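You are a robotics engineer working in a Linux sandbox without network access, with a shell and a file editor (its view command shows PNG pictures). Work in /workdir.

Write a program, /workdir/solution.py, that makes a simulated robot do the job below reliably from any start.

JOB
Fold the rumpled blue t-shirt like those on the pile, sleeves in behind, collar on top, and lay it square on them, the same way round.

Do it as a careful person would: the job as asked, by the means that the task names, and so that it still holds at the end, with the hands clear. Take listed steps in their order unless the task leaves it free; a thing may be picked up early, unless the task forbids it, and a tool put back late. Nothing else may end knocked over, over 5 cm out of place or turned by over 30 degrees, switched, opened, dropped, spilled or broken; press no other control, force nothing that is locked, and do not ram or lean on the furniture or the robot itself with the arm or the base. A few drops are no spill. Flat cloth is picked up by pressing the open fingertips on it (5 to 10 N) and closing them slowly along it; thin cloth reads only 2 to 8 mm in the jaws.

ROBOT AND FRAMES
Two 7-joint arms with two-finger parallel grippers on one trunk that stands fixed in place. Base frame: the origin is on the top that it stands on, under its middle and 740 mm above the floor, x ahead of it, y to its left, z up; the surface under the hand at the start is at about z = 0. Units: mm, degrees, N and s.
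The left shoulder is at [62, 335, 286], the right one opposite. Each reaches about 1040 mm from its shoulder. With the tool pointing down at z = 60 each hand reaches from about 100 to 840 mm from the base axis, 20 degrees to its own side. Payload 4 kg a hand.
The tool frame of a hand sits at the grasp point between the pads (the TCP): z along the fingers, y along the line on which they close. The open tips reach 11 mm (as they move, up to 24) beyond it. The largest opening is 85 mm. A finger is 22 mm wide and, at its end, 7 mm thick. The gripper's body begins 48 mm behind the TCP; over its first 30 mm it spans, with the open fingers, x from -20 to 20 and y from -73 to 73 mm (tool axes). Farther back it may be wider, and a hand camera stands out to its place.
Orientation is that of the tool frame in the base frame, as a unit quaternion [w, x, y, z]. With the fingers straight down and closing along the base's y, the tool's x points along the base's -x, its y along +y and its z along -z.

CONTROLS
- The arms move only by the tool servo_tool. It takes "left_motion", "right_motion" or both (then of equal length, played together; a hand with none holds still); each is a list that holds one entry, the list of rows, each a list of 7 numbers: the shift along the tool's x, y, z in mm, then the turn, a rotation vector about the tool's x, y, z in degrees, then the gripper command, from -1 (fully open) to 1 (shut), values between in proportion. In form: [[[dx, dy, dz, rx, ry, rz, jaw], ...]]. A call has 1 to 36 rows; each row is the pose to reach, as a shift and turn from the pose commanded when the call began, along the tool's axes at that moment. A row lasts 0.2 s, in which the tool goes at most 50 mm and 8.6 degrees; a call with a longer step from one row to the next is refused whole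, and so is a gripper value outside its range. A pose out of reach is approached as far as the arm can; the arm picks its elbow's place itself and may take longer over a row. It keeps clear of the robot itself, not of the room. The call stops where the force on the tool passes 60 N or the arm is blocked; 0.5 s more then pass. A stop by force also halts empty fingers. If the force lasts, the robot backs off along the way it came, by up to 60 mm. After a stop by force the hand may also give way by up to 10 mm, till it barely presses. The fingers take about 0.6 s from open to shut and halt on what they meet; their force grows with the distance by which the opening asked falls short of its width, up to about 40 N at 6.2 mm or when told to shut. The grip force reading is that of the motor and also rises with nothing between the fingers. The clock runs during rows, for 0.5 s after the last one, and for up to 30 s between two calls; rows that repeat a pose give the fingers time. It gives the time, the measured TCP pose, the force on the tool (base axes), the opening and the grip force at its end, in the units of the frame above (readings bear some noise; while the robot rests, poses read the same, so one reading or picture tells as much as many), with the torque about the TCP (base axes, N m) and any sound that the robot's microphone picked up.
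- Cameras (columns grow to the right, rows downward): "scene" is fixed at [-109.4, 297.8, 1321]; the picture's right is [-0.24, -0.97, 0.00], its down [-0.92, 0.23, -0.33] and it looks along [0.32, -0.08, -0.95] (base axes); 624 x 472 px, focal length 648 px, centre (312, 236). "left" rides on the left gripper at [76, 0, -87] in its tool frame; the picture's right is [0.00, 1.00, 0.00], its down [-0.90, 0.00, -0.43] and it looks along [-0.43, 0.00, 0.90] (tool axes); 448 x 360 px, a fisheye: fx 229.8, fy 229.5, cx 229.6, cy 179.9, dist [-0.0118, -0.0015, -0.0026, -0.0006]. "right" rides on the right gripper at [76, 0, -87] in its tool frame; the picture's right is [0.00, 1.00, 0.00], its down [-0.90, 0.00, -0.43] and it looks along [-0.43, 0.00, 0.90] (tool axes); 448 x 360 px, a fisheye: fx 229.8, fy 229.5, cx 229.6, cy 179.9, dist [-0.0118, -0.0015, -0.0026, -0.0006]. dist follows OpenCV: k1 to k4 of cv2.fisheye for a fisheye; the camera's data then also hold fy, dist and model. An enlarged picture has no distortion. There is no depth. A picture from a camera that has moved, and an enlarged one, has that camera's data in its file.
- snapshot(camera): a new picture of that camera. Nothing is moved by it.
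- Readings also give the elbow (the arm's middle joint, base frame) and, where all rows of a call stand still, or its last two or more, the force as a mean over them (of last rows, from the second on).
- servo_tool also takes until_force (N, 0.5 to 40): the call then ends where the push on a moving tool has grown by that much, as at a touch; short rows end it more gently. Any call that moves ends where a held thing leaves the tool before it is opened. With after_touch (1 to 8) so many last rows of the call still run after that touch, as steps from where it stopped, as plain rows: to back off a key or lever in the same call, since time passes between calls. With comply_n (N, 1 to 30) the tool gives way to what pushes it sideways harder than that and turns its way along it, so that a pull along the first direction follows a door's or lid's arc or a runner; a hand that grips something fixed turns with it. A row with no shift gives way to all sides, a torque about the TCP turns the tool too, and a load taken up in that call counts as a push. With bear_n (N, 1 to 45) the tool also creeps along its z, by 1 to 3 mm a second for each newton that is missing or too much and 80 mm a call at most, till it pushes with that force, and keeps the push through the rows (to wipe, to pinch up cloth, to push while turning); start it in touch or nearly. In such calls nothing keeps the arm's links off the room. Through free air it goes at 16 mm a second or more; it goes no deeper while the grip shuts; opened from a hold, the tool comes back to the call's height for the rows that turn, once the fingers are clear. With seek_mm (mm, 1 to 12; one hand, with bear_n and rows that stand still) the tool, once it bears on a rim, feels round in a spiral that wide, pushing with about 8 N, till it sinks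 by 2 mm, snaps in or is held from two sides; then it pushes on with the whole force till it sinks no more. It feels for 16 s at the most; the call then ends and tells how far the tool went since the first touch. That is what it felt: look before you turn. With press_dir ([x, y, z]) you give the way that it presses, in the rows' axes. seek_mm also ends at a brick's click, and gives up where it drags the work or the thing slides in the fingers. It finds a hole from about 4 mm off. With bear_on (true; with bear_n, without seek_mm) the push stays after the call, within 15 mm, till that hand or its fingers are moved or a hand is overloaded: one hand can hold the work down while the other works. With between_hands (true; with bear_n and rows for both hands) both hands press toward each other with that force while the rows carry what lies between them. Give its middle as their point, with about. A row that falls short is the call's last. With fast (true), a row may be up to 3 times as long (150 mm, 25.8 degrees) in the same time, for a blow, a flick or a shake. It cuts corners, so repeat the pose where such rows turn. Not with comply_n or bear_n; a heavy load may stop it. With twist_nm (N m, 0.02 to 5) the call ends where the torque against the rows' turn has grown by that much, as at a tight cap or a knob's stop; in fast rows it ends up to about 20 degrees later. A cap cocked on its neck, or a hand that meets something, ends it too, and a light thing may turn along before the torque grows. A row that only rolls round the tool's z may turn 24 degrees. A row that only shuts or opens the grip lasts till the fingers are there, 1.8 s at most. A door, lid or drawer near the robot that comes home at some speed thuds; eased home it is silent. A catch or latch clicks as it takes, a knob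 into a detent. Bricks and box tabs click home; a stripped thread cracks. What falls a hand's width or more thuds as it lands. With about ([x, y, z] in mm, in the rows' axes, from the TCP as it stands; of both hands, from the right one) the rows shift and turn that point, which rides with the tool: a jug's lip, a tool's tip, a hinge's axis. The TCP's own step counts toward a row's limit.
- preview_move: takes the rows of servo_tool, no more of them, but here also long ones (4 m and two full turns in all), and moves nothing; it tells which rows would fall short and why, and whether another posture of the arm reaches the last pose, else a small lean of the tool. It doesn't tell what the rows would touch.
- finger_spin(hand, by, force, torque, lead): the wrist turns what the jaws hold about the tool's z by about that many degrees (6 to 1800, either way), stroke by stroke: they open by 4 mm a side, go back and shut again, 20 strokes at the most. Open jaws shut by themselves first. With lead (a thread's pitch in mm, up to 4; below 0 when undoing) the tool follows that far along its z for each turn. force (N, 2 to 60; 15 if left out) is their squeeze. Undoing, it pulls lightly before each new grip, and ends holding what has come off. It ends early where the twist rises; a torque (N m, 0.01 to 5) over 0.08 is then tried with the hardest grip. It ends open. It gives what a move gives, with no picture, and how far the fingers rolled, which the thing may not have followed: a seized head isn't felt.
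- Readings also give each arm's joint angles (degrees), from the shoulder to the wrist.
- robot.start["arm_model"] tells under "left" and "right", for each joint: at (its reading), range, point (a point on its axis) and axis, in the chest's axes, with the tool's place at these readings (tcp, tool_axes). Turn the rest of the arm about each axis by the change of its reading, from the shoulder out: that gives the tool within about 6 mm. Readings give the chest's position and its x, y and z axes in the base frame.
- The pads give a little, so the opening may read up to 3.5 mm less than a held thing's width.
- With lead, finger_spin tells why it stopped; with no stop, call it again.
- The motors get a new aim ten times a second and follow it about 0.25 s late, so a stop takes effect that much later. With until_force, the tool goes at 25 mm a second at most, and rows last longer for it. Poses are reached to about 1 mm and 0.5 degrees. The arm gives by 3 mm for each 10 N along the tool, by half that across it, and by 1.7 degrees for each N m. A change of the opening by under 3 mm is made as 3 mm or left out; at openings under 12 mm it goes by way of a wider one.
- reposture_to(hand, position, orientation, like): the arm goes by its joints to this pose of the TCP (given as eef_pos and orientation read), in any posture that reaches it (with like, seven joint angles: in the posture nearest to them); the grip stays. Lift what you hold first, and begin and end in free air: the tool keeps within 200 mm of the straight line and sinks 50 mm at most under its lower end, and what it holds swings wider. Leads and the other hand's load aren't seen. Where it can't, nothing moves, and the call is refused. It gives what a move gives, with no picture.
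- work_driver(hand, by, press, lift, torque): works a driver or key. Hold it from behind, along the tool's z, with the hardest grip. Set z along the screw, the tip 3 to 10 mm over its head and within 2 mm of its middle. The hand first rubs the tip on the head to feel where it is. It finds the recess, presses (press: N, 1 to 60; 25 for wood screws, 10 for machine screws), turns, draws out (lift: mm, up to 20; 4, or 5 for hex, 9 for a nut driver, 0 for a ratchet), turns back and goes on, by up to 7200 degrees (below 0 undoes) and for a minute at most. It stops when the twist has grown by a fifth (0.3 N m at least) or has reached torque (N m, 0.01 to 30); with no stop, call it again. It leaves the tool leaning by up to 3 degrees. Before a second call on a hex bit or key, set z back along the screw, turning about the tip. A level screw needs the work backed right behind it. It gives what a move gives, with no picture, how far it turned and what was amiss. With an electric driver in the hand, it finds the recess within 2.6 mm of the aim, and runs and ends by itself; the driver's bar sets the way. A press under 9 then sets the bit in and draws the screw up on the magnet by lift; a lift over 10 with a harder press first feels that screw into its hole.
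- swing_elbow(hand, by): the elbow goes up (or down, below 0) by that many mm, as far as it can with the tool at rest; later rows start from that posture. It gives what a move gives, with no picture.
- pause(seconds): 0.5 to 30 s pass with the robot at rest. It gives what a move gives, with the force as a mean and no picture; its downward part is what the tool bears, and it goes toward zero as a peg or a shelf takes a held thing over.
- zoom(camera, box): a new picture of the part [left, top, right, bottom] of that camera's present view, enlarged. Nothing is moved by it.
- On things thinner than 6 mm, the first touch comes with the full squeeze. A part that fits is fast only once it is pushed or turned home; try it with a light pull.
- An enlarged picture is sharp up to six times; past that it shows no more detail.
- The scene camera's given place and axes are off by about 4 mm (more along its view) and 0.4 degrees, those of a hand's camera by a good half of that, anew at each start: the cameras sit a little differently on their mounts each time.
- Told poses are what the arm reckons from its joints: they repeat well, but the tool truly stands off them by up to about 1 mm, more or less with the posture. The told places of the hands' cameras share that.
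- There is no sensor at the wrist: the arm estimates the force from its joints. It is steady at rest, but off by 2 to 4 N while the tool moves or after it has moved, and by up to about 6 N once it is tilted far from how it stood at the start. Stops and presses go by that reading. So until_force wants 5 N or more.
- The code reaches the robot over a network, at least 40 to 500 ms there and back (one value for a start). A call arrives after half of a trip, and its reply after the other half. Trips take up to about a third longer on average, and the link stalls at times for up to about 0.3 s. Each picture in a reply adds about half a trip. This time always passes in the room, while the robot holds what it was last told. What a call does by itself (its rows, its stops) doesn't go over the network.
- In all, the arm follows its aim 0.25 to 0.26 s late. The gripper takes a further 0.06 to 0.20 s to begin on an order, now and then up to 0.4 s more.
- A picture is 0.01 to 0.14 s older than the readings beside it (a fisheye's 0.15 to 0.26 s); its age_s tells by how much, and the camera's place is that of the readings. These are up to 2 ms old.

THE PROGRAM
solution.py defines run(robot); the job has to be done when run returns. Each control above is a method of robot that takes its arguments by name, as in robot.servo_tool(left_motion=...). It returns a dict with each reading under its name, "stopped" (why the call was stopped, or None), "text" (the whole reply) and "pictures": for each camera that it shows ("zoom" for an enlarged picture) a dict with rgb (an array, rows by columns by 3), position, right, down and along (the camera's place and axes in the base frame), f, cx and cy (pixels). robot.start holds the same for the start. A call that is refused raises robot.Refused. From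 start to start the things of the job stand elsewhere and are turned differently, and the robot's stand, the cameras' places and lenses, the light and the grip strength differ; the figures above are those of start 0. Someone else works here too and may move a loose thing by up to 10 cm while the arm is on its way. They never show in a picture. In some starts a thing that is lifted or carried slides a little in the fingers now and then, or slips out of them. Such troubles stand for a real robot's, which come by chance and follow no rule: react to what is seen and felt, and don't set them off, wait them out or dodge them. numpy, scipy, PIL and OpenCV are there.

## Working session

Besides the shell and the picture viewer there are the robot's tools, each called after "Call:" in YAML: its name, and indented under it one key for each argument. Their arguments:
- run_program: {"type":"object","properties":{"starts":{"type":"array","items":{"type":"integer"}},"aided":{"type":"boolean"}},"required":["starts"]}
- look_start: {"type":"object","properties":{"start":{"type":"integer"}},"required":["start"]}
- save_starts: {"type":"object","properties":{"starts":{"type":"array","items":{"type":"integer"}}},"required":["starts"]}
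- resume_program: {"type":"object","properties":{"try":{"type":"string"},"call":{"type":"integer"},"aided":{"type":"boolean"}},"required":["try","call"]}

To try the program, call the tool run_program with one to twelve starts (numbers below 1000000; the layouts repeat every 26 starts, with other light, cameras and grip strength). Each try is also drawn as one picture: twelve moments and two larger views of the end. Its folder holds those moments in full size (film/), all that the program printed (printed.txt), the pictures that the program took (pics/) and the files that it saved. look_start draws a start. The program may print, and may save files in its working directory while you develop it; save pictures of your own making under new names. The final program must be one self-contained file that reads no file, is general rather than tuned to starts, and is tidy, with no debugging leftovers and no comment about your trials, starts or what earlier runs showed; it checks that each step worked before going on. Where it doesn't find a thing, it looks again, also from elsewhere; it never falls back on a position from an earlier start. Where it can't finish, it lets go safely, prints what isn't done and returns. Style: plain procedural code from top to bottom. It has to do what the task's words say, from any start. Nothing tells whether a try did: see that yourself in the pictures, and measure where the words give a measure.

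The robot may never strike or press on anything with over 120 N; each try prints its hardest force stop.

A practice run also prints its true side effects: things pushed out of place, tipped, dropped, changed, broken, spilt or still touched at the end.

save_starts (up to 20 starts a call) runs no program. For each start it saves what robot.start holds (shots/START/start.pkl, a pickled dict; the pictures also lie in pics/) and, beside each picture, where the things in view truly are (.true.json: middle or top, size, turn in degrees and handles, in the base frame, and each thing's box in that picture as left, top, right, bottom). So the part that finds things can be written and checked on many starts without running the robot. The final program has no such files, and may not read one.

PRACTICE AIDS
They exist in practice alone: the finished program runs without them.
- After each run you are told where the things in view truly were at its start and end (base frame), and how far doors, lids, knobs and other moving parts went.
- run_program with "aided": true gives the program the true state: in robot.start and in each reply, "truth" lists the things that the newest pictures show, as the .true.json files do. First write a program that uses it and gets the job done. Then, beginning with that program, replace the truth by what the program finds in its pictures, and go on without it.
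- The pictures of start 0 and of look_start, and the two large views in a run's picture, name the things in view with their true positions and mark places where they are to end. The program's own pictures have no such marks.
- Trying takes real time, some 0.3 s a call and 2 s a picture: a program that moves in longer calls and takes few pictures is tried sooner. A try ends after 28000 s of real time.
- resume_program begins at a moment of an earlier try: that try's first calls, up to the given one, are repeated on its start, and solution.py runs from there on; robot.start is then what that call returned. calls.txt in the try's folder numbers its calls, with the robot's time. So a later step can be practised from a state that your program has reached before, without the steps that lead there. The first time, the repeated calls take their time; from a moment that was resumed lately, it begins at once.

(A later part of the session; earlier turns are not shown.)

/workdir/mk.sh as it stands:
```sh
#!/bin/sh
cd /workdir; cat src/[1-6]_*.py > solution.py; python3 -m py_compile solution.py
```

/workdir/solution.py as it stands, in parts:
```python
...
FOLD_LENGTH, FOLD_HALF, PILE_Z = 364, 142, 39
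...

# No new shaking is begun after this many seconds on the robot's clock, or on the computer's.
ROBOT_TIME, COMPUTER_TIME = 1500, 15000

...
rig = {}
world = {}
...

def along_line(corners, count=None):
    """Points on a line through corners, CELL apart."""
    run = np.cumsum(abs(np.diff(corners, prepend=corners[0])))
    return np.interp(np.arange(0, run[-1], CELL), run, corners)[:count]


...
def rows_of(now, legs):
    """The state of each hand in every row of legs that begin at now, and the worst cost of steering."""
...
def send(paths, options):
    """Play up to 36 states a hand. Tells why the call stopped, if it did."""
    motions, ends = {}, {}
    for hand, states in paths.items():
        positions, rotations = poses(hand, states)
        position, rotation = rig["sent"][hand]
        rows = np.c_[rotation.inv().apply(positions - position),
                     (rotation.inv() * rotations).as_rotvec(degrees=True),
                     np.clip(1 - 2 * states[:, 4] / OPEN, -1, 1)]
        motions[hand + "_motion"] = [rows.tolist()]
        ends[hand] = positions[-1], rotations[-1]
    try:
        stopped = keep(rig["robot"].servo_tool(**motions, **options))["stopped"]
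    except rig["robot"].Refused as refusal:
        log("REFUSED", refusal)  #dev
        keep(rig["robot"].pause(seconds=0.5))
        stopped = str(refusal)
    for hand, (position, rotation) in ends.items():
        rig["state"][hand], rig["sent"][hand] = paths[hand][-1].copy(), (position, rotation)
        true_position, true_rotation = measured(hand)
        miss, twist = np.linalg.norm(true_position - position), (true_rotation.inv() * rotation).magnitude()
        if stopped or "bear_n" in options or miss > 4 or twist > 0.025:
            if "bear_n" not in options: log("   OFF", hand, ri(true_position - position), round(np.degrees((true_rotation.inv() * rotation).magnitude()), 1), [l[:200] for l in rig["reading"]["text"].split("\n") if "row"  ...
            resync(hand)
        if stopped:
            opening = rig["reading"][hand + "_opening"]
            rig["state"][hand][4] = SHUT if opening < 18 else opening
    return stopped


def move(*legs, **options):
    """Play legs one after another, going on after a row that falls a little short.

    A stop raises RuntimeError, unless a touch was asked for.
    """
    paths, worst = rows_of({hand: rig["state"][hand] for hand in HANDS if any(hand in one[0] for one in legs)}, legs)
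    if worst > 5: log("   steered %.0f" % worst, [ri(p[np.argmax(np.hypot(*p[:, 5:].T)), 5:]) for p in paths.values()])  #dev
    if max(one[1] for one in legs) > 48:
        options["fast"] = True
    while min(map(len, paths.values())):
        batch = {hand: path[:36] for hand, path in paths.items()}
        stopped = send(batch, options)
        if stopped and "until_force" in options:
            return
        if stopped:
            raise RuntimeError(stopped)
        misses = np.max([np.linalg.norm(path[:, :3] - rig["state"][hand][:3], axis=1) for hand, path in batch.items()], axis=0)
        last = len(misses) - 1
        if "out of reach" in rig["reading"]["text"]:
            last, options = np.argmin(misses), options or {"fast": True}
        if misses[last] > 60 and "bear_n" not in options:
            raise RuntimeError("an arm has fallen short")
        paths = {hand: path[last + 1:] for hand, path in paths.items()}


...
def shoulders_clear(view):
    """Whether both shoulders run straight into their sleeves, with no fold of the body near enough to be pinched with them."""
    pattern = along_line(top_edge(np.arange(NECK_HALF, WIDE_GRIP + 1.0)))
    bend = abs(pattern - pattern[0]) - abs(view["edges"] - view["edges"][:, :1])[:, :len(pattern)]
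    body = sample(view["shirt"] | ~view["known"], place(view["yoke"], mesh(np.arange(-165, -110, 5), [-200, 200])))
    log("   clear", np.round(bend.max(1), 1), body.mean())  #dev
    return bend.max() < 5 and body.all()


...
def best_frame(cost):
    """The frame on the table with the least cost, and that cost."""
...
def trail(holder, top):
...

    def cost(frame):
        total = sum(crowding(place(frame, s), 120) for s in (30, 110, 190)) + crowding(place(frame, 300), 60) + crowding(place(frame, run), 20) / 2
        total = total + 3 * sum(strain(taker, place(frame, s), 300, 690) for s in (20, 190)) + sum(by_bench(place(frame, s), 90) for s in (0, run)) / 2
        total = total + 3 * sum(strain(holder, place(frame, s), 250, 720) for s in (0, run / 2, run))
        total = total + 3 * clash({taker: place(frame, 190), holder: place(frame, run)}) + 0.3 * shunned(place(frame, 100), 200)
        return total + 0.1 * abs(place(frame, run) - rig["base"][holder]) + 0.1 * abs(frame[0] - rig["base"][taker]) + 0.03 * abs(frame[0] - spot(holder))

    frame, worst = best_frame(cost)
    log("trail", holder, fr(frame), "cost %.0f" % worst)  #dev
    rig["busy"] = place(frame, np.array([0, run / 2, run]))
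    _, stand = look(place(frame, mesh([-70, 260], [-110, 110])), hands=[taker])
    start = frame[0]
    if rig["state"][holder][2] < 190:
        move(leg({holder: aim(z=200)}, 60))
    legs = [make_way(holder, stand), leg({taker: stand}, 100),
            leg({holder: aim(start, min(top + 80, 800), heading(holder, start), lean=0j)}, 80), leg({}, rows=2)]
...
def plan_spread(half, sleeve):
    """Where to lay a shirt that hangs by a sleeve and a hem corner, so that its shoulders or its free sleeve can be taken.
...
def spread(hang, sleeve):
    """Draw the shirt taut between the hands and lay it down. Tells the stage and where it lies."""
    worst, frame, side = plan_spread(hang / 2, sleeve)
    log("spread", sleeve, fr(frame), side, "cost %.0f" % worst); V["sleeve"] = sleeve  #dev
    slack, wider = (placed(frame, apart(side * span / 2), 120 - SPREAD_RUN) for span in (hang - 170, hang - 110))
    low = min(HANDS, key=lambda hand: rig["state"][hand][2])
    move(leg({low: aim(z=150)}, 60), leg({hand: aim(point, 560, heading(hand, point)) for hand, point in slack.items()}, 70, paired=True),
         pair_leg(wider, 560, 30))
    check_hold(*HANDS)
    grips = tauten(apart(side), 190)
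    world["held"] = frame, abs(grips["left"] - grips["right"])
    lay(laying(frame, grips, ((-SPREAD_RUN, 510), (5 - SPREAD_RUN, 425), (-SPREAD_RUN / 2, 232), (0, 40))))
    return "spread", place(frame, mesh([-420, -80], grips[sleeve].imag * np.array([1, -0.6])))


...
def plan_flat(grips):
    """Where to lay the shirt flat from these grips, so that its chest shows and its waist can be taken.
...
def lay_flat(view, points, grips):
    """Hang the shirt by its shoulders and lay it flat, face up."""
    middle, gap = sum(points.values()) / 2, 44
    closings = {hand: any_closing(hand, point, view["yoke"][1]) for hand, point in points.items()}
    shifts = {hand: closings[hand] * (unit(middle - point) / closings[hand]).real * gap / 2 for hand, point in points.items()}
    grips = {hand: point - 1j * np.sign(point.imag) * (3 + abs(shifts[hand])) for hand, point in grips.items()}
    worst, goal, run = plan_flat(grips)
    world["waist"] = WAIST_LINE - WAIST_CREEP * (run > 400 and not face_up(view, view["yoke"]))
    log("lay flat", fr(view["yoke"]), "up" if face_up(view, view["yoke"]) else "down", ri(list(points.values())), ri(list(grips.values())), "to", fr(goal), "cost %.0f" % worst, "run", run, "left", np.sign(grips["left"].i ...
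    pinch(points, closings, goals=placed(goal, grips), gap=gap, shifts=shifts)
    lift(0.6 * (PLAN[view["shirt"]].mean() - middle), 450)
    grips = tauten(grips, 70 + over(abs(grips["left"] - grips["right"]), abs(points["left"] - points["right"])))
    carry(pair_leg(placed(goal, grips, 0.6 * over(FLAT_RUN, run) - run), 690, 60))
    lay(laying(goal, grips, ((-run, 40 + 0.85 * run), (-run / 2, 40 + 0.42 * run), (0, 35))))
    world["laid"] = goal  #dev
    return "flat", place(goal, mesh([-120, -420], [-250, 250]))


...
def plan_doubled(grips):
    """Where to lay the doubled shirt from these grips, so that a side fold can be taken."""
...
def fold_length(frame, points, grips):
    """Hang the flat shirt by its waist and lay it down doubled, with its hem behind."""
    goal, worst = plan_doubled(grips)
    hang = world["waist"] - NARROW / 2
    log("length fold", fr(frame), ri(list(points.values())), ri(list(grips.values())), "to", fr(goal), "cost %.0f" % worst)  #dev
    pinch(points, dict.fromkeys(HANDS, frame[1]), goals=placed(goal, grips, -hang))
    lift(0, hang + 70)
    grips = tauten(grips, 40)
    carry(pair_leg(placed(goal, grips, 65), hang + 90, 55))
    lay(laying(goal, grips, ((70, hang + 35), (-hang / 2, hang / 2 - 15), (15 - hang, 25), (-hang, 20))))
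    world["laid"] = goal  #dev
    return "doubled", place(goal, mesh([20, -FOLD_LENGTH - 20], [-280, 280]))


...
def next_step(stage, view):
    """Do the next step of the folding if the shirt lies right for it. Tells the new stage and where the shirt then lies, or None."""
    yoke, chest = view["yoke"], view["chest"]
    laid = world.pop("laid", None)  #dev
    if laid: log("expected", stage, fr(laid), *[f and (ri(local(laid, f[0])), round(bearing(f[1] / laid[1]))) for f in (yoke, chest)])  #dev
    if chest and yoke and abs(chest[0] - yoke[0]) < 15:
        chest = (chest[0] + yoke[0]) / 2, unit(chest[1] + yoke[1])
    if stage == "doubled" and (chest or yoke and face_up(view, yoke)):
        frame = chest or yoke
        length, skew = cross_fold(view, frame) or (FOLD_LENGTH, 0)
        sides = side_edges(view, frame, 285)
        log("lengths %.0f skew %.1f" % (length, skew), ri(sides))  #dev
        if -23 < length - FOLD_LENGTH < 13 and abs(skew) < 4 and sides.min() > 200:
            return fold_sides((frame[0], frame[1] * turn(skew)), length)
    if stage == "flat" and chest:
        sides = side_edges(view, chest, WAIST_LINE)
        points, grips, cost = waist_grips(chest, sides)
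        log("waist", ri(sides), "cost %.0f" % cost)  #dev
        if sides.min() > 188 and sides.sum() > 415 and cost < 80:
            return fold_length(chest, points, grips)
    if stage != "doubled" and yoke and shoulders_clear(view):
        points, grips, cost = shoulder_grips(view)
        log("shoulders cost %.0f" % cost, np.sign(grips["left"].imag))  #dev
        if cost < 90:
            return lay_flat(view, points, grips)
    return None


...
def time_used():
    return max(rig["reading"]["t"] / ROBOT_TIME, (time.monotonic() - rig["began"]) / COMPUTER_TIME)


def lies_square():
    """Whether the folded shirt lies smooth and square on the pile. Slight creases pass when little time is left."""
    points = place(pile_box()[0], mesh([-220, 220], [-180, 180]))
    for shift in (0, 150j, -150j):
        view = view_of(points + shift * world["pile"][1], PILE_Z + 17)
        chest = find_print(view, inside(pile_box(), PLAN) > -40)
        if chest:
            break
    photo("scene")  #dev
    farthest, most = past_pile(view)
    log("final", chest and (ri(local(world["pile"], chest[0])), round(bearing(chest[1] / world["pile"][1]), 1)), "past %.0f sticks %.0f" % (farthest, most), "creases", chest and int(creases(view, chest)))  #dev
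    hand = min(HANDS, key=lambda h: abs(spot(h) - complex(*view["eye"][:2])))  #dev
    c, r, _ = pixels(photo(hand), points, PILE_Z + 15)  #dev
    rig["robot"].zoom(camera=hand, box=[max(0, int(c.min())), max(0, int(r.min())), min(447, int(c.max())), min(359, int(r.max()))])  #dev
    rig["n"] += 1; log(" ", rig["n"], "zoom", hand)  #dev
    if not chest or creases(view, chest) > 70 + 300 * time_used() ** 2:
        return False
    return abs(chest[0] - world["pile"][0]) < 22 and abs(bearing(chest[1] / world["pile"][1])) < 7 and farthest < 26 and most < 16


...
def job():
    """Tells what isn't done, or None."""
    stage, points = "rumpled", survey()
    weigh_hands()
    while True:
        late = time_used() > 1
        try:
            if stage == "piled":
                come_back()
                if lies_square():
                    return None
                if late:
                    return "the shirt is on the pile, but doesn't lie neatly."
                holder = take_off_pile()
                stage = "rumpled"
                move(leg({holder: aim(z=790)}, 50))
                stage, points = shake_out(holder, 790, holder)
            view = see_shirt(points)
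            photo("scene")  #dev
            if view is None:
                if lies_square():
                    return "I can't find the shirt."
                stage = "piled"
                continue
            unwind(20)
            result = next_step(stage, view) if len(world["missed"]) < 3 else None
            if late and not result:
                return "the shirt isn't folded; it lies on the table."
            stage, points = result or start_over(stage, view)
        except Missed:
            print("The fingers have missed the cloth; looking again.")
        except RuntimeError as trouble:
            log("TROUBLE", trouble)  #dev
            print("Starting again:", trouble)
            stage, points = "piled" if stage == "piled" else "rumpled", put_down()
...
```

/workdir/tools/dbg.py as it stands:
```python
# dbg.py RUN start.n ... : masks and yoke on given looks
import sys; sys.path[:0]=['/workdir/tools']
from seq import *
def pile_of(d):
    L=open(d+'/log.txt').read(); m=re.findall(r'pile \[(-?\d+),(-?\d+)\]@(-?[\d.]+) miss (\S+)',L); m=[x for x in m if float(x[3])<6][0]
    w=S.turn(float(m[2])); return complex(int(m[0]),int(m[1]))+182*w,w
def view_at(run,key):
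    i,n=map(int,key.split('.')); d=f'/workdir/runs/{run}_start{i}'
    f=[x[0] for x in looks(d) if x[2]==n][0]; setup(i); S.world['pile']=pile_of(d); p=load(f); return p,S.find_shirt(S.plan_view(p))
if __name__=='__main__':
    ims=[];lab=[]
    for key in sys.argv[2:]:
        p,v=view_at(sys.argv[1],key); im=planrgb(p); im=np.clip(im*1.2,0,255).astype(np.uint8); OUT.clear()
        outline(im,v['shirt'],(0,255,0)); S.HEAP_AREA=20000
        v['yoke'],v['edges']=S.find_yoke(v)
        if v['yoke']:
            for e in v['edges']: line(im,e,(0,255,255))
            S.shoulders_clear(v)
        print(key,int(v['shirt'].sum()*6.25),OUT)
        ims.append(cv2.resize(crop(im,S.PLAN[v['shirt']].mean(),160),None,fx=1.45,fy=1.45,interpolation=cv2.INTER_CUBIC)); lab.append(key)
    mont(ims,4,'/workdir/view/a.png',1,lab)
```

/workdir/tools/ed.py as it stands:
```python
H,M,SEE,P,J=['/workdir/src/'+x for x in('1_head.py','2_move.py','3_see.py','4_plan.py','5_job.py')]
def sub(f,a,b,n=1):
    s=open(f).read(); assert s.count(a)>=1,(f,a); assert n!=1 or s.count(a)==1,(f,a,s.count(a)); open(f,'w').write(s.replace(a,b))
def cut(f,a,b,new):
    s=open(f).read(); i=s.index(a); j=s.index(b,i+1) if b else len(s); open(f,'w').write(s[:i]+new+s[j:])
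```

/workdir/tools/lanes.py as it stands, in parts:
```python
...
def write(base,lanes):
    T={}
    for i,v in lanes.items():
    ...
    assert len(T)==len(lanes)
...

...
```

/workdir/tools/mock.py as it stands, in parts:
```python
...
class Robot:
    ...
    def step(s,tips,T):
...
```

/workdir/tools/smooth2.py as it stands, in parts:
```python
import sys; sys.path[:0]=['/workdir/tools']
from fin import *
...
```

View /workdir/view/a.png

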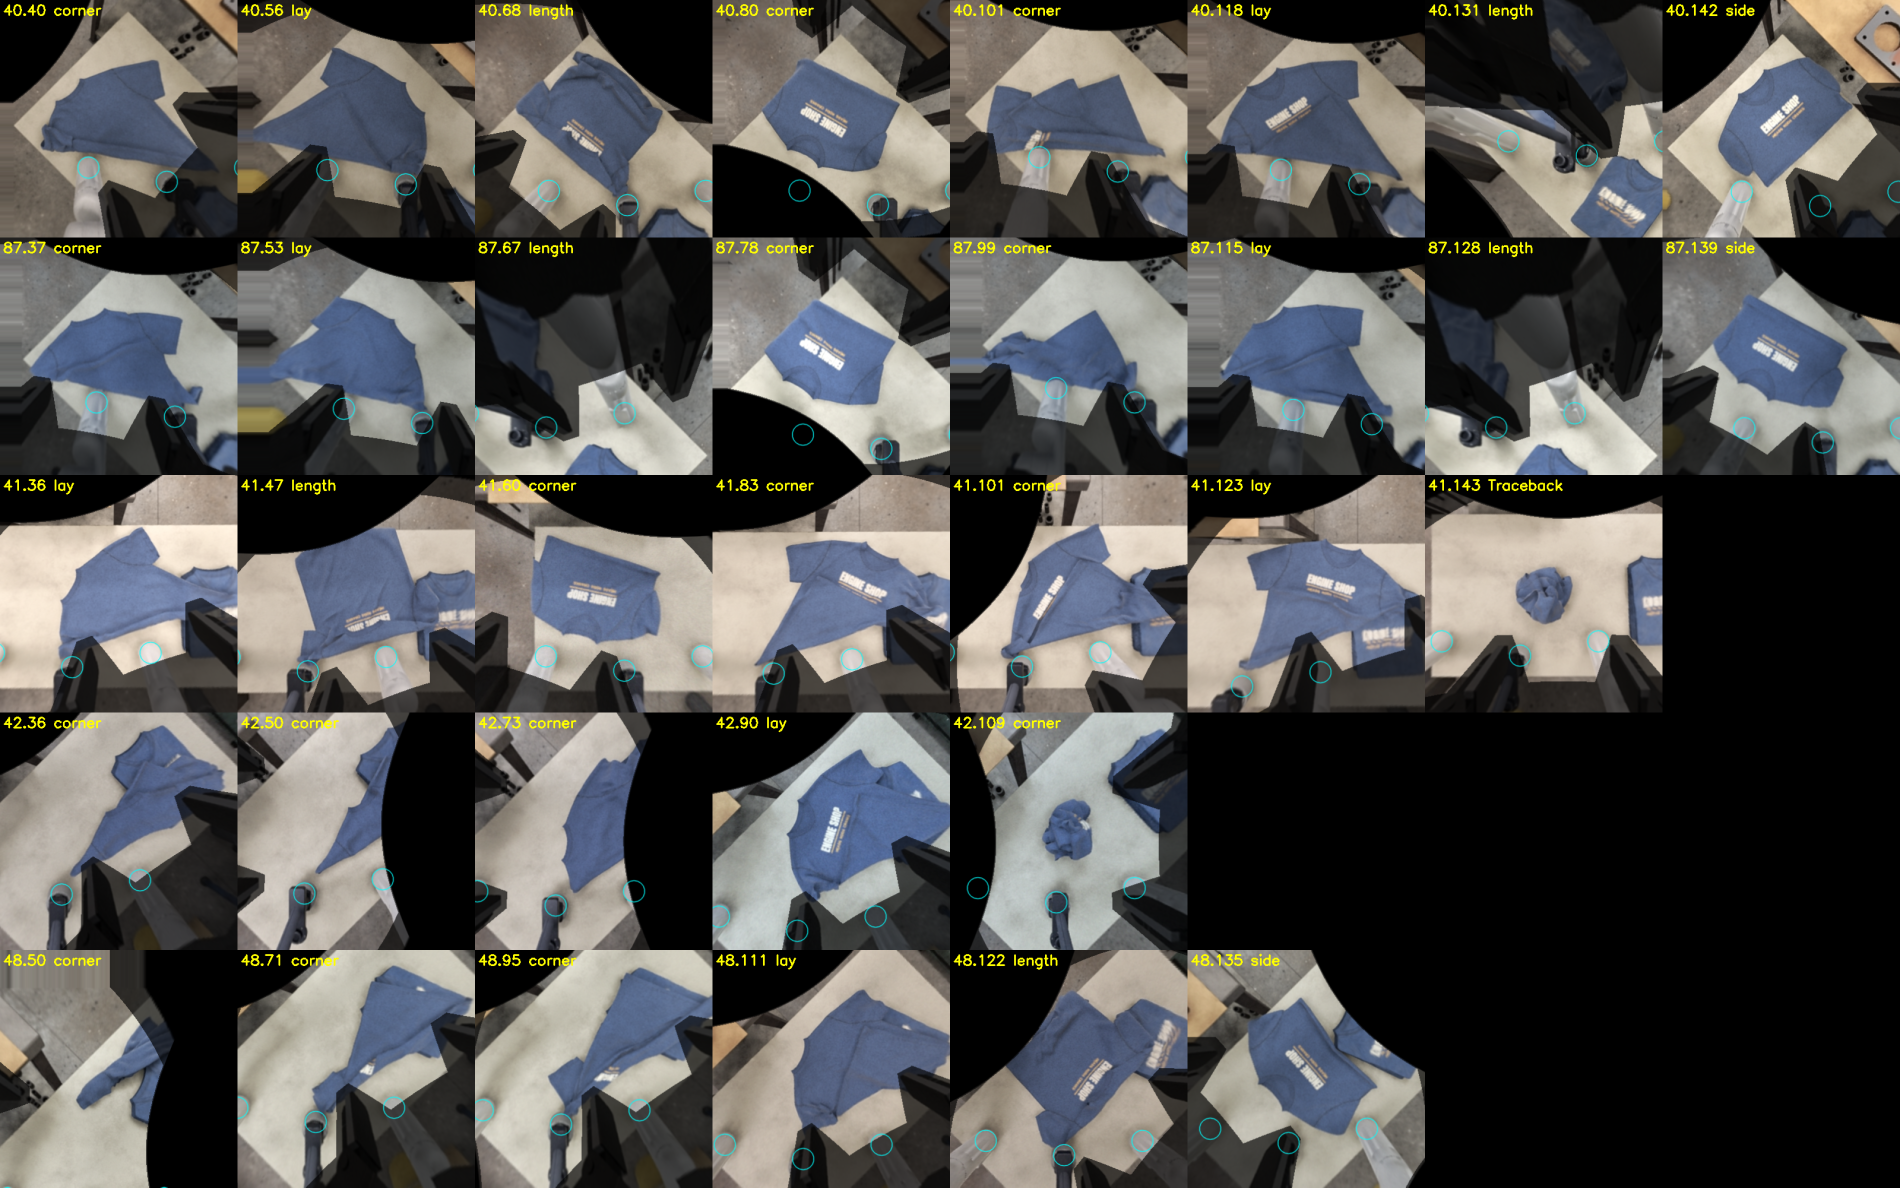

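```bash
cd /workdir && python3 tools/dbg.py 020 40.40 87.37 41.101 42.73 41.83 42.36 48.71 48.95 2>&1 | tail -12 | cut -c1-200; for s in 40 87 41 42 37 91; do echo "== $s"; grep "^yoke\|^   clear\|^spread\|^shoulders\|^corner\|^expected\|snap [lr]" runs/020_start$s/log.txt | awk '/^spread/{p=1;print "  S";next} /^shoulders|^corner/{if(p)print "    ->" $0; p=0} p{print "    " $0}' | cut -c1-130; done | grep -v "shoulders cost 0" | head -110
```

```text
40.40 177300 ['yoke [383,412]@42.9 miss 2.1 next 6.1 filled 1.00 dip 17 chord 134 [[-32,-134],[-32,133]] 0', '   clear [ 0.8 15.6] 0.9545454545454546']
87.37 174206 ['yoke [424,363]@21.3 miss 2.9 next 6.7 filled 1.00 dip 14 chord 141 [[-36,-134],[-29,137]] 0', '   clear [5.1 2.1] 1.0']
41.101 169725 ['yoke [391,-16]@70.2 miss 7.3 next 11.3 filled 1.00 dip 7 chord 100 [[-39,-113],[-10,121]] [-122,61]']
42.73 89931 ['yoke [262,-33]@88.2 miss 1.8 next 10.1 filled 1.00 dip 18 chord 138 [[-26,-138],[-28,137]] 0', '   clear [ 1.5 25. ] 0.5']
41.83 163325 ['yoke [514,-452]@-28.2 miss 2.7 next 10.2 filled 1.00 dip 14 chord 143 [[-18,-143],[-31,139]] [-172,15]', '   clear [15.   1.6] 1.0']
42.36 44468 ['yoke [272,-154]@63.7 miss 12.7 next 13.7 filled 0.73 dip -1 chord 152 [[-30,-141],[8,151]] 0']
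48.71 42250 ['yoke [170,-31]@41.3 miss 8.9 next 10.2 filled 0.80 dip 4 chord 102 [[-23,-119],[-64,85]] 0']
48.95 56606 ['yoke [228,-225]@168.4 miss 10.3 next 13.2 filled 0.98 dip 19 chord 61 [[52,-78],[-50,85]] 0']
== 40
  S
      38 snap left
    yoke [385,411]@43.4 miss 2.1 next 6.4 filled 1.00 dip 17 chord 131 [[-32,-133],[-29,132]] 0
      40 snap left
    yoke [383,412]@42.9 miss 2.1 next 6.1 filled 1.00 dip 17 chord 134 [[-32,-134],[-32,133]] 0
       clear [ 0.8 15.6] 0.9545454545454546
    ->corner right [495,52] sleeve right True
  S
      56 snap left
    yoke [360,-35]@-56.8 miss 1.6 next 9.3 filled 1.00 dip 16 chord 145 [[-34,-138],[-32,138]] 0
       clear [1.1 2.3] 1.0
  S
      101 snap left
    yoke [126,525]@113.4 miss 10.5 next 11.8 filled 0.78 dip 9 chord 100 [[-38,-114],[-71,70]] 0
    ->corner left [345,500] sleeve left True
  S
      118 snap left
    yoke [445,405]@32.7 miss 0.8 next 9.3 filled 1.00 dip 14 chord 140 [[-32,-137],[-30,137]] [-184,-4]
       clear [1.7 2.2] 1.0
== 87
  S
      37 snap left
    yoke [424,363]@21.3 miss 2.9 next 6.7 filled 1.00 dip 14 chord 141 [[-36,-134],[-29,137]] 0
       clear [5.1 2.1] 1.0
    ->corner right [400,-15] sleeve right True
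  S
      53 snap left
    yoke [380,78]@-49.6 miss 4.1 next 8.4 filled 1.00 dip 12 chord 134 [[-39,-129],[-29,135]] 0
       clear [2.9 1.2] 1.0
  S
      99 snap left
    yoke [60,73]@-175.4 miss 10.6 next 10.9 filled 0.75 dip 19 chord 135 [[-18,-140],[-73,84]] 0
    ->corner right [368,170] sleeve left True
  S
      115 snap left
    yoke [454,433]@28.8 miss 2.2 next 9.3 filled 1.00 dip 16 chord 142 [[-32,-138],[-32,138]] 0
       clear [1.6 1. ] 1.0
== 41
  S
      36 snap right
    yoke [345,9]@64.0 miss 2.6 next 9.5 filled 1.00 dip 15 chord 140 [[-35,-136],[-30,137]] 0
       clear [0.6 2.9] 1.0
  S
      83 snap right
    yoke [514,-452]@-28.2 miss 2.7 next 10.2 filled 1.00 dip 14 chord 143 [[-18,-143],[-31,139]] [-172,15]
       clear [15.   1.6] 1.0
    ->corner left [520,-68] sleeve left True
  S
      99 snap right
    yoke [390,-13]@69.8 miss 8.3 next 11.2 filled 1.00 dip 6 chord 100 [[-37,-115],[-10,122]] [-122,59]
      101 snap right
    yoke [391,-16]@70.2 miss 7.3 next 11.4 filled 1.00 dip 7 chord 100 [[-39,-113],[-10,121]] [-122,61]
    ->corner right [558,-320] sleeve right True
  S
      123 snap right
    yoke [594,-422]@-17.5 miss 0.3 next 10.0 filled 1.00 dip 18 chord 146 [[-27,-141],[-31,140]] [-181,11]
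       clear [2.4 2. ] 1.0
    ->shoulders cost 44 1.0
== 42
  S
      36 snap left
    yoke [272,-154]@63.7 miss 12.7 next 13.7 filled 0.73 dip -1 chord 152 [[-30,-141],[8,151]] 0
    ->corner left [405,-270] sleeve left True
  S
      71 snap left
    yoke [258,-34]@88.0 miss 1.8 next 10.2 filled 1.00 dip 18 chord 135 [[-25,-137],[-28,136]] 0
      73 snap left
    yoke [262,-33]@88.2 miss 1.8 next 10.1 filled 1.00 dip 18 chord 138 [[-26,-138],[-28,137]] 0
       clear [ 1.5 25. ] 0.5
    ->corner left [598,-198] sleeve left True
  S
      90 snap right
    yoke [478,15]@72.7 miss 0.0 next 10.3 filled 1.00 dip 17 chord 141 [[-30,-138],[-30,136]] [-179,5]
       clear [1.7 3.4] 1.0
  S
== 37
  S
      35 snap left
    yoke [254,-168]@60.3 miss 11.9 next 14.5 filled 0.42 dip 5 chord 121 [[-18,-129],[8,134]] 0
    ->corner left [360,-265] sleeve left True
  S
      59 snap right
    yoke [457,5]@71.3 miss 2.2 next 9.6 filled 1.00 dip 15 chord 135 [[-29,-136],[-30,134]] 0
       clear [1.1 2.3] 1.0
  S
      122 snap right
    yoke [350,-79]@100.8 miss 4.4 next 10.9 filled 1.00 dip 7 chord 151 [[-44,-134],[-36,140]] 0
      124 snap right
    yoke [348,-77]@102.3 miss 5.2 next 11.0 filled 1.00 dip 5 chord 148 [[-46,-132],[-33,140]] 0
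       clear [ 1.8 47. ] 0.5
    ->corner left [142,-105] sleeve left False
== 91
  S
      35 snap right
    yoke [434,-102]@56.0 miss 8.1 next 10.9 filled 1.00 dip 12 chord 134 [[-3,-123],[-29,134]] 0
       clear [27.8  2.4] 1.0
    ->corner left [370,-72] sleeve left False
  S
      57 snap right
    yoke [409,51]@77.8 miss 2.7 next 9.6 filled 1.00 dip 13 chord 141 [[-37,-135],[-33,136]] 0
       clear [1.5 1.5] 1.0
```

View /workdir/view/a.png

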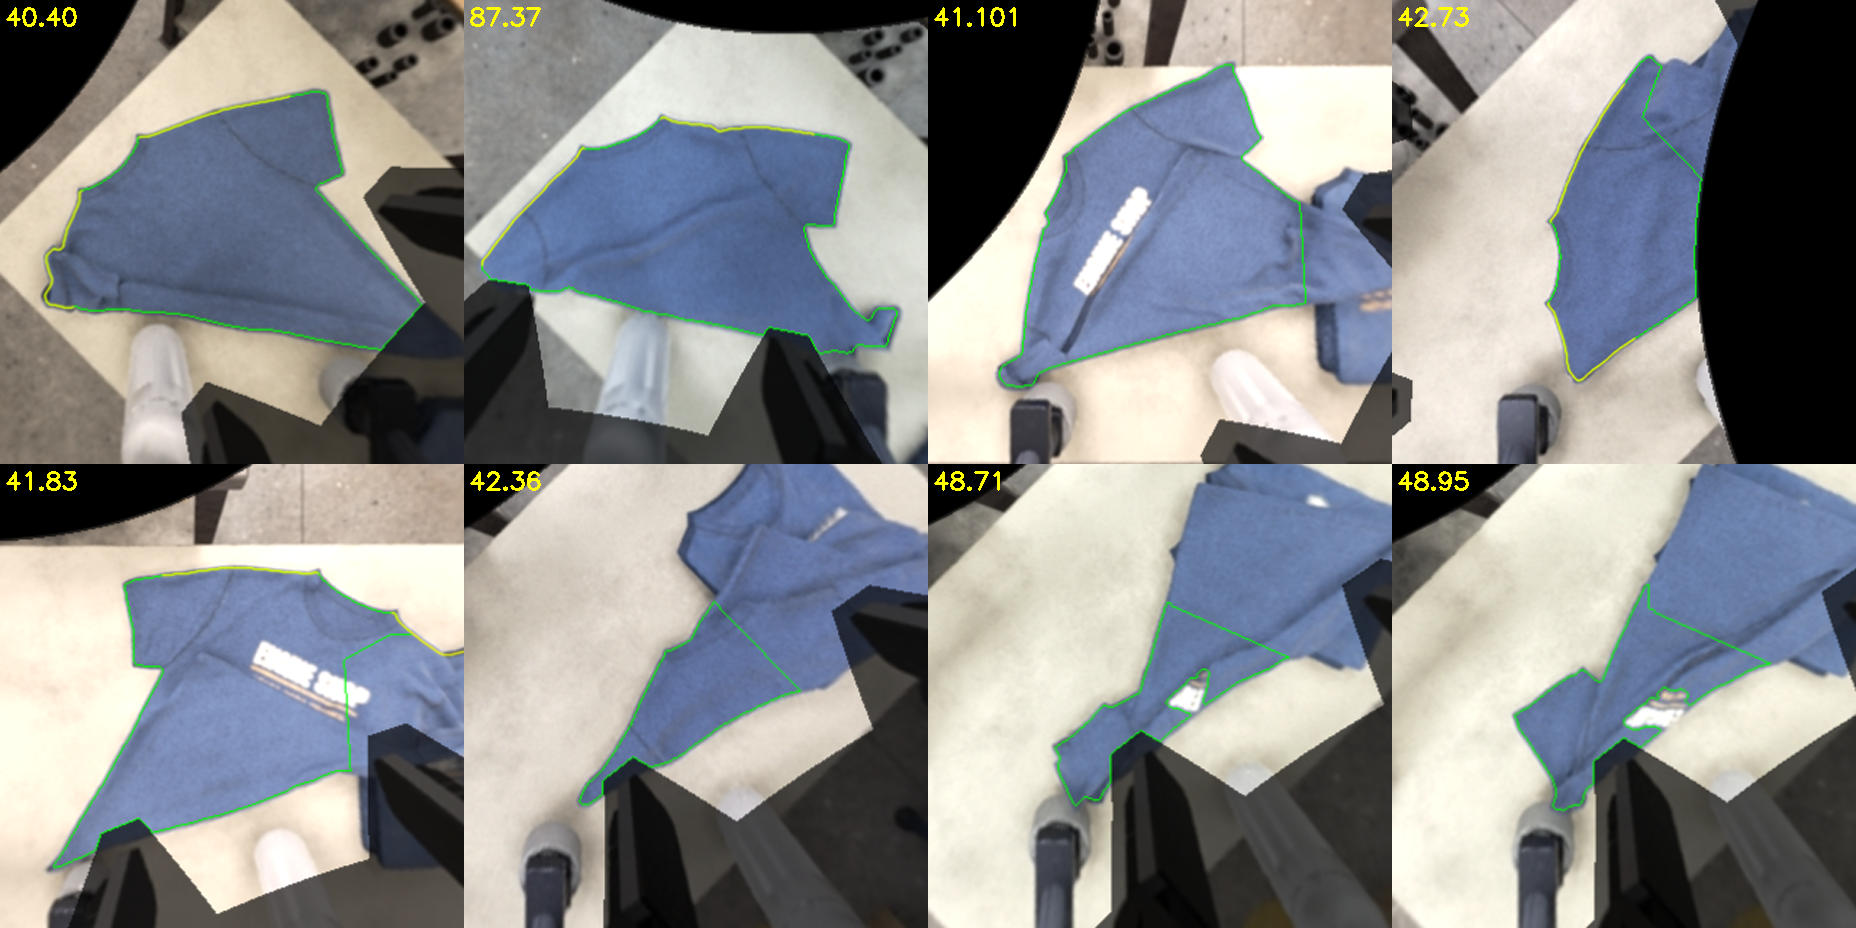

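```bash
cd /workdir && grep -h "^[A-Za-z.]*Error" runs/0{17,18,19,20}_start*/log.txt | sort | uniq -c; python3 - <<'E'
import sys; sys.path[:0]=['/workdir/tools']
from ed import *
sub(SEE,'bend.max() < 5 and','bend.max() < 7 and')
sub(J,'-23 < length - FOLD_LENGTH < 13 and abs(skew) < 4 and','-23 < length - FOLD_LENGTH < 14 and abs(skew) < 5 and')
sub(J,'world["pile"][1])) < 7 and','world["pile"][1])) < 8 and')
sub(J,'70 + 300 * time_used() ** 2','95 + 300 * time_used() ** 2')
sub(H,'1500, 15000','1800, 16000')
sub(H,"on the robot's clock, or on the computer's.","on the robot's clock or on the computer's; a fifth later, no other step.")
sub(J,'''        late = time_used() > 1
''','')
sub(J,'''                if late:
                    return "the shirt is on the pile, but doesn't lie neatly."
''','''                if time_used() > 1:
                    return "the shirt is on the pile, but doesn't lie neatly."
                print("The shirt doesn't lie neatly; folding it again.")
''')
sub(J,'if len(world["missed"]) < 3 else None','if len(world["missed"]) < 3 and time_used() < 1.2 else None')
sub(J,'if late and not result:','if not result and time_used() > 1:')
sub(J,'''            if late:
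                return "I was''','''            if time_used() > 1:
                return "I was''')
sub(H,'def along_line(corners, count=None):','def along_line(corners):')
sub(H,'run, corners)[:count]','run, corners)')
E
grep -n "along_line(" src/*.py | cut -c1-140; ./mk.sh; rm -rf src_021; cp -r src src_021
cat > tools/clean.py <<'E'
import re
s=''.join(l for l in open('/workdir/solution.py') if not l.rstrip().endswith('#dev'))
def sub(a,b):
    global s
    assert s.count(a)==1,(a,s.count(a)); s=s.replace(a,b)
sub('    paths, worst = rows_of({hand: rig','    paths, _ = rows_of({hand: rig')
sub('frame, worst = best_frame(cost)','frame, _ = best_frame(cost)')
sub('worst, frame, side = plan_spread(hang','_, frame, side = plan_spread(hang')
sub('worst, goal, run = plan_flat(grips)','_, goal, run = plan_flat(grips)')
sub('goal, worst = plan_doubled(grips)','goal, _ = plan_doubled(grips)')
sub('''        except rig["robot"].Refused as refusal:
            continue''','''        except rig["robot"].Refused:
            continue''')
s=re.sub(r'\n{4,}','\n\n\n',s).rstrip()+'\n'
open('/workdir/clean.py','w').write(s)
E
python3 tools/clean.py && python3 -m py_compile clean.py && wc clean.py && (python3 -m pyflakes clean.py 2>&1 | head); grep -n "dev\|log(\|V\[\|V\.\|traceback\|\"laid\"\|scene" clean.py; awk '{ if (length($0)>150) n++ } END {print n, "lines >150"}' clean.py; grep -n "#" clean.py | cut -c1-170
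```

```text
     34 TimeoutError: CAP
src/1_head.py:120:def along_line(corners):
src/3_see.py:176:    return along_line(np.r_[points, points[0]])
src/3_see.py:181:    outline, shape = outline_of(view["shirt"]), along_line(corners)
src/3_see.py:241:    pattern = along_line(top_edge(np.arange(NECK_HALF, WIDE_GRIP + 1.0)))
src/5_job.py:265:    pattern, up = along_line(top_edge(np.arange(NECK_HALF, WIDE_GRIP + 2.0))), face_up(view, view["yoke"])
 1592 10396 80237 clean.py
python3.13: No module named pyflakes
820:    shade, at = np.log(np.maximum(view["blue"], 0.02)), local(chest, PLAN)
7 lines >150
26:# Robot: links, fingertips past the TCP, and the camera mast that leans back between the arms.
34:# The neighbouring bench: its height over the table, and the distance that hands keep from it.
37:# Garment: its pattern, and its size when folded.
45:# What the jaws read at least when they hold a fold of the doubled shirt.
48:# The bands of the print: from and to below the neck, half width, and how much redder and bluer than the cloth.
52:# Laying: how far the hands travel, and how far from the middle they take the cloth.
55:# Where folds are aimed, from the neck and from the middle; they roll a little as they are laid.
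58:# How much lower the waist fold settles in a shirt that was turned over and drawn well out.
61:# How far the lower end of the doubled shirt hangs toward its waist.
64:# No new shaking is begun after this many seconds on the robot's clock or on the computer's; a fifth later, no other step.
67:# The plan view into which pictures are drawn.
124:# ------------------------------------------------------------------ moving
125:# A hand's state is [x, y, z of the shut fingertips, yaw, gap, lean x, lean y].
507:# ------------------------------------------------------------------ seeing
826:# ------------------------------------------------------------------ choosing places
827:# Costs are in mm by which something is too near, too far or off the table.
994:# ------------------------------------------------------------------ the steps of the job
```

```bash
cd /workdir && awk 'length($0)>150 {print NR": "$0}' clean.py; python3 - <<'E'
import ast,builtins,symtable
src=open('/workdir/clean.py').read(); t=symtable.symtable(src,'c','exec'); top={s.get_name() for s in t.get_symbols() if s.is_assigned() or s.is_imported() or s.is_namespace()}
used=set()
def walk(tb):
    for s in tb.get_symbols():
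        if s.is_global() and s.is_referenced():
            used.add(s.get_name())
            if s.get_name() not in top and not hasattr(builtins,s.get_name()): print('UNDEF',tb.get_name(),s.get_name())
    for c in tb.get_children(): walk(c)
walk(t); print('unused top',top-used)
for f in ast.walk(ast.parse(src)):
    if isinstance(f,ast.FunctionDef):
        st={n.id for n in ast.walk(f) if isinstance(n,ast.Name) and isinstance(n.ctx,ast.Store)}|{a.arg for a in f.args.args}; ld={n.id for n in ast.walk(f) if isinstance(n,ast.Name) and isinstance(n.ctx,ast.Load)}
        if st-ld-{'_'}: print('unused local',f.name,st-ld-{'_'})
E
sed -n '/^def time_used/,$p' clean.py
```

```text
1072:             points = place(view["yoke"], top_edge(np.linspace(-250, 250, 9))) if view["yoke"] else place(view["chest"], mesh([-200, -WAIST_LINE], [-230, 230]))
1124:         total = total + 3 * sum(strain(taker, place(frame, s), 300, 690) for s in (20, 190)) + sum(by_bench(place(frame, s), 90) for s in (0, run)) / 2
1127:         return total + 0.1 * abs(place(frame, run) - rig["base"][holder]) + 0.1 * abs(frame[0] - rig["base"][taker]) + 0.03 * abs(frame[0] - spot(holder))
1197:                             ((-100, [0]), (0, [-200j, 200j]), (150, mesh([-380], [-250, 250])), (150, mesh([-SPREAD_RUN], [-130, 130]))) for point in points)
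1283:     (frame, worst), run = min(((best_frame(lambda f: cost(f, run)), run) for run in FLAT_RUN + np.array([-100, -50, 0, 80])), key=lambda option: option[0][1])
1325:     return ([pair_leg(gate, width + sleeve + 30) for gate in gates(placed(pile, grips, NEAR_LINE * inward))] + [at(width - sleeve, width + sleeve + 25, 40)],
1335:         now[hand][3] = heading(hand, point) + wrist_turn(hand, point, 1j * (spots(now)["left"] - spots(now)["right"]), spin_to(spots(now), ends)[hand])
unused top {'run'}
unused local pixels {'height'}
def time_used():
    return max(rig["reading"]["t"] / ROBOT_TIME, (time.monotonic() - rig["began"]) / COMPUTER_TIME)


def lies_square():
    """Whether the folded shirt lies smooth and square on the pile. Slight creases pass when little time is left."""
    points = place(pile_box()[0], mesh([-220, 220], [-180, 180]))
    for shift in (0, 150j, -150j):
        view = view_of(points + shift * world["pile"][1], PILE_Z + 17)
        chest = find_print(view, inside(pile_box(), PLAN) > -40)
        if chest:
            break
    farthest, most = past_pile(view)
    if not chest or creases(view, chest) > 95 + 300 * time_used() ** 2:
        return False
    return abs(chest[0] - world["pile"][0]) < 22 and abs(bearing(chest[1] / world["pile"][1])) < 8 and farthest < 26 and most < 16


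def extra(costs):
    return {option: cost - min(costs.values()) for option, cost in costs.items()}


def weigh_hands():
    """What it costs extra to hold which side with which hand in each step, with the pile where it is."""
    world["spread"] = extra({hand: plan_spread(380, hand)[0] + 40 * (hand == "right") for hand in HANDS})
    world["sides"] = extra({(side, hand): 12 * weigh_side(side, hand) for side in (1, -1) for hand in HANDS})
    world["doubled"] = extra({side: plan_doubled(apart(side * WIDE_GRIP))[1] for side in (1, -1)})
    world["flat"] = extra({side: plan_flat(apart(side * 218, -92))[0] for side in (1, -1)})


def sleeve_hand():
    return min(HANDS, key=world["spread"].get)


def job():
    """Tells what isn't done, or None."""
    stage, points = "rumpled", survey()
    weigh_hands()
    while True:
        try:
            if stage == "piled":
                come_back()
                if lies_square():
                    return None
                if time_used() > 1:
                    return "the shirt is on the pile, but doesn't lie neatly."
                print("The shirt doesn't lie neatly; folding it again.")
                holder = take_off_pile()
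                stage = "rumpled"
                move(leg({holder: aim(z=790)}, 50))
                stage, points = shake_out(holder, 790, holder)
            view = see_shirt(points)
            if view is None:
                if lies_square():
                    return "I can't find the shirt."
                stage = "piled"
                continue
            unwind(20)
            result = next_step(stage, view) if len(world["missed"]) < 3 and time_used() < 1.2 else None
            if not result and time_used() > 1:
                return "the shirt isn't folded; it lies on the table."
            stage, points = result or start_over(stage, view)
        except Missed:
            print("The fingers have missed the cloth; looking again.")
        except RuntimeError as trouble:
            print("Starting again:", trouble)
            stage, points = "piled" if stage == "piled" else "rumpled", put_down()
            if time_used() > 1:
                return "I was stopped and have let go of the shirt."


def run(robot):
    rig.update(robot=robot, began=time.monotonic(), reading=robot.start, state={}, sent={}, base={}, gates=[], dazzled=dict.fromkeys(HANDS, False))
    world.update(bench=((5000, 1), 0, 0), heap=True, missed=[])
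    for hand in HANDS:
        base = np.add(robot.start["arm_model"][hand]["point"][0], robot.start["chest position"])
        rig["base"][hand], rig["state"][hand] = complex(*base[:2]), aim(yaw=0, gap=OPEN)
        resync(hand)
    try:
        undone = job()
    except RuntimeError as trouble:
        undone = "the shirt isn't folded: %s." % trouble
    print("Not done: " + undone if undone else "The shirt lies folded on the pile.")
```

```bash
cd /workdir && wc -l clean.py solution.py && awk 'length>150 {print FILENAME": "FNR": "length}' clean.py && grep -n "ROBOT_TIME\|COMPUTER_TIME" clean.py && grep -n "height, width" clean.py
```

```text
  1592 clean.py
  1679 solution.py
  3271 total
clean.py: 1072: 159
clean.py: 1124: 151
clean.py: 1127: 154
clean.py: 1197: 157
clean.py: 1283: 158
clean.py: 1325: 157
clean.py: 1335: 151
65:ROBOT_TIME, COMPUTER_TIME = 1800, 16000
1511:    return max(rig["reading"]["t"] / ROBOT_TIME, (time.monotonic() - rig["began"]) / COMPUTER_TIME)
516:    height, width = picture["rgb"].shape[:2]
```

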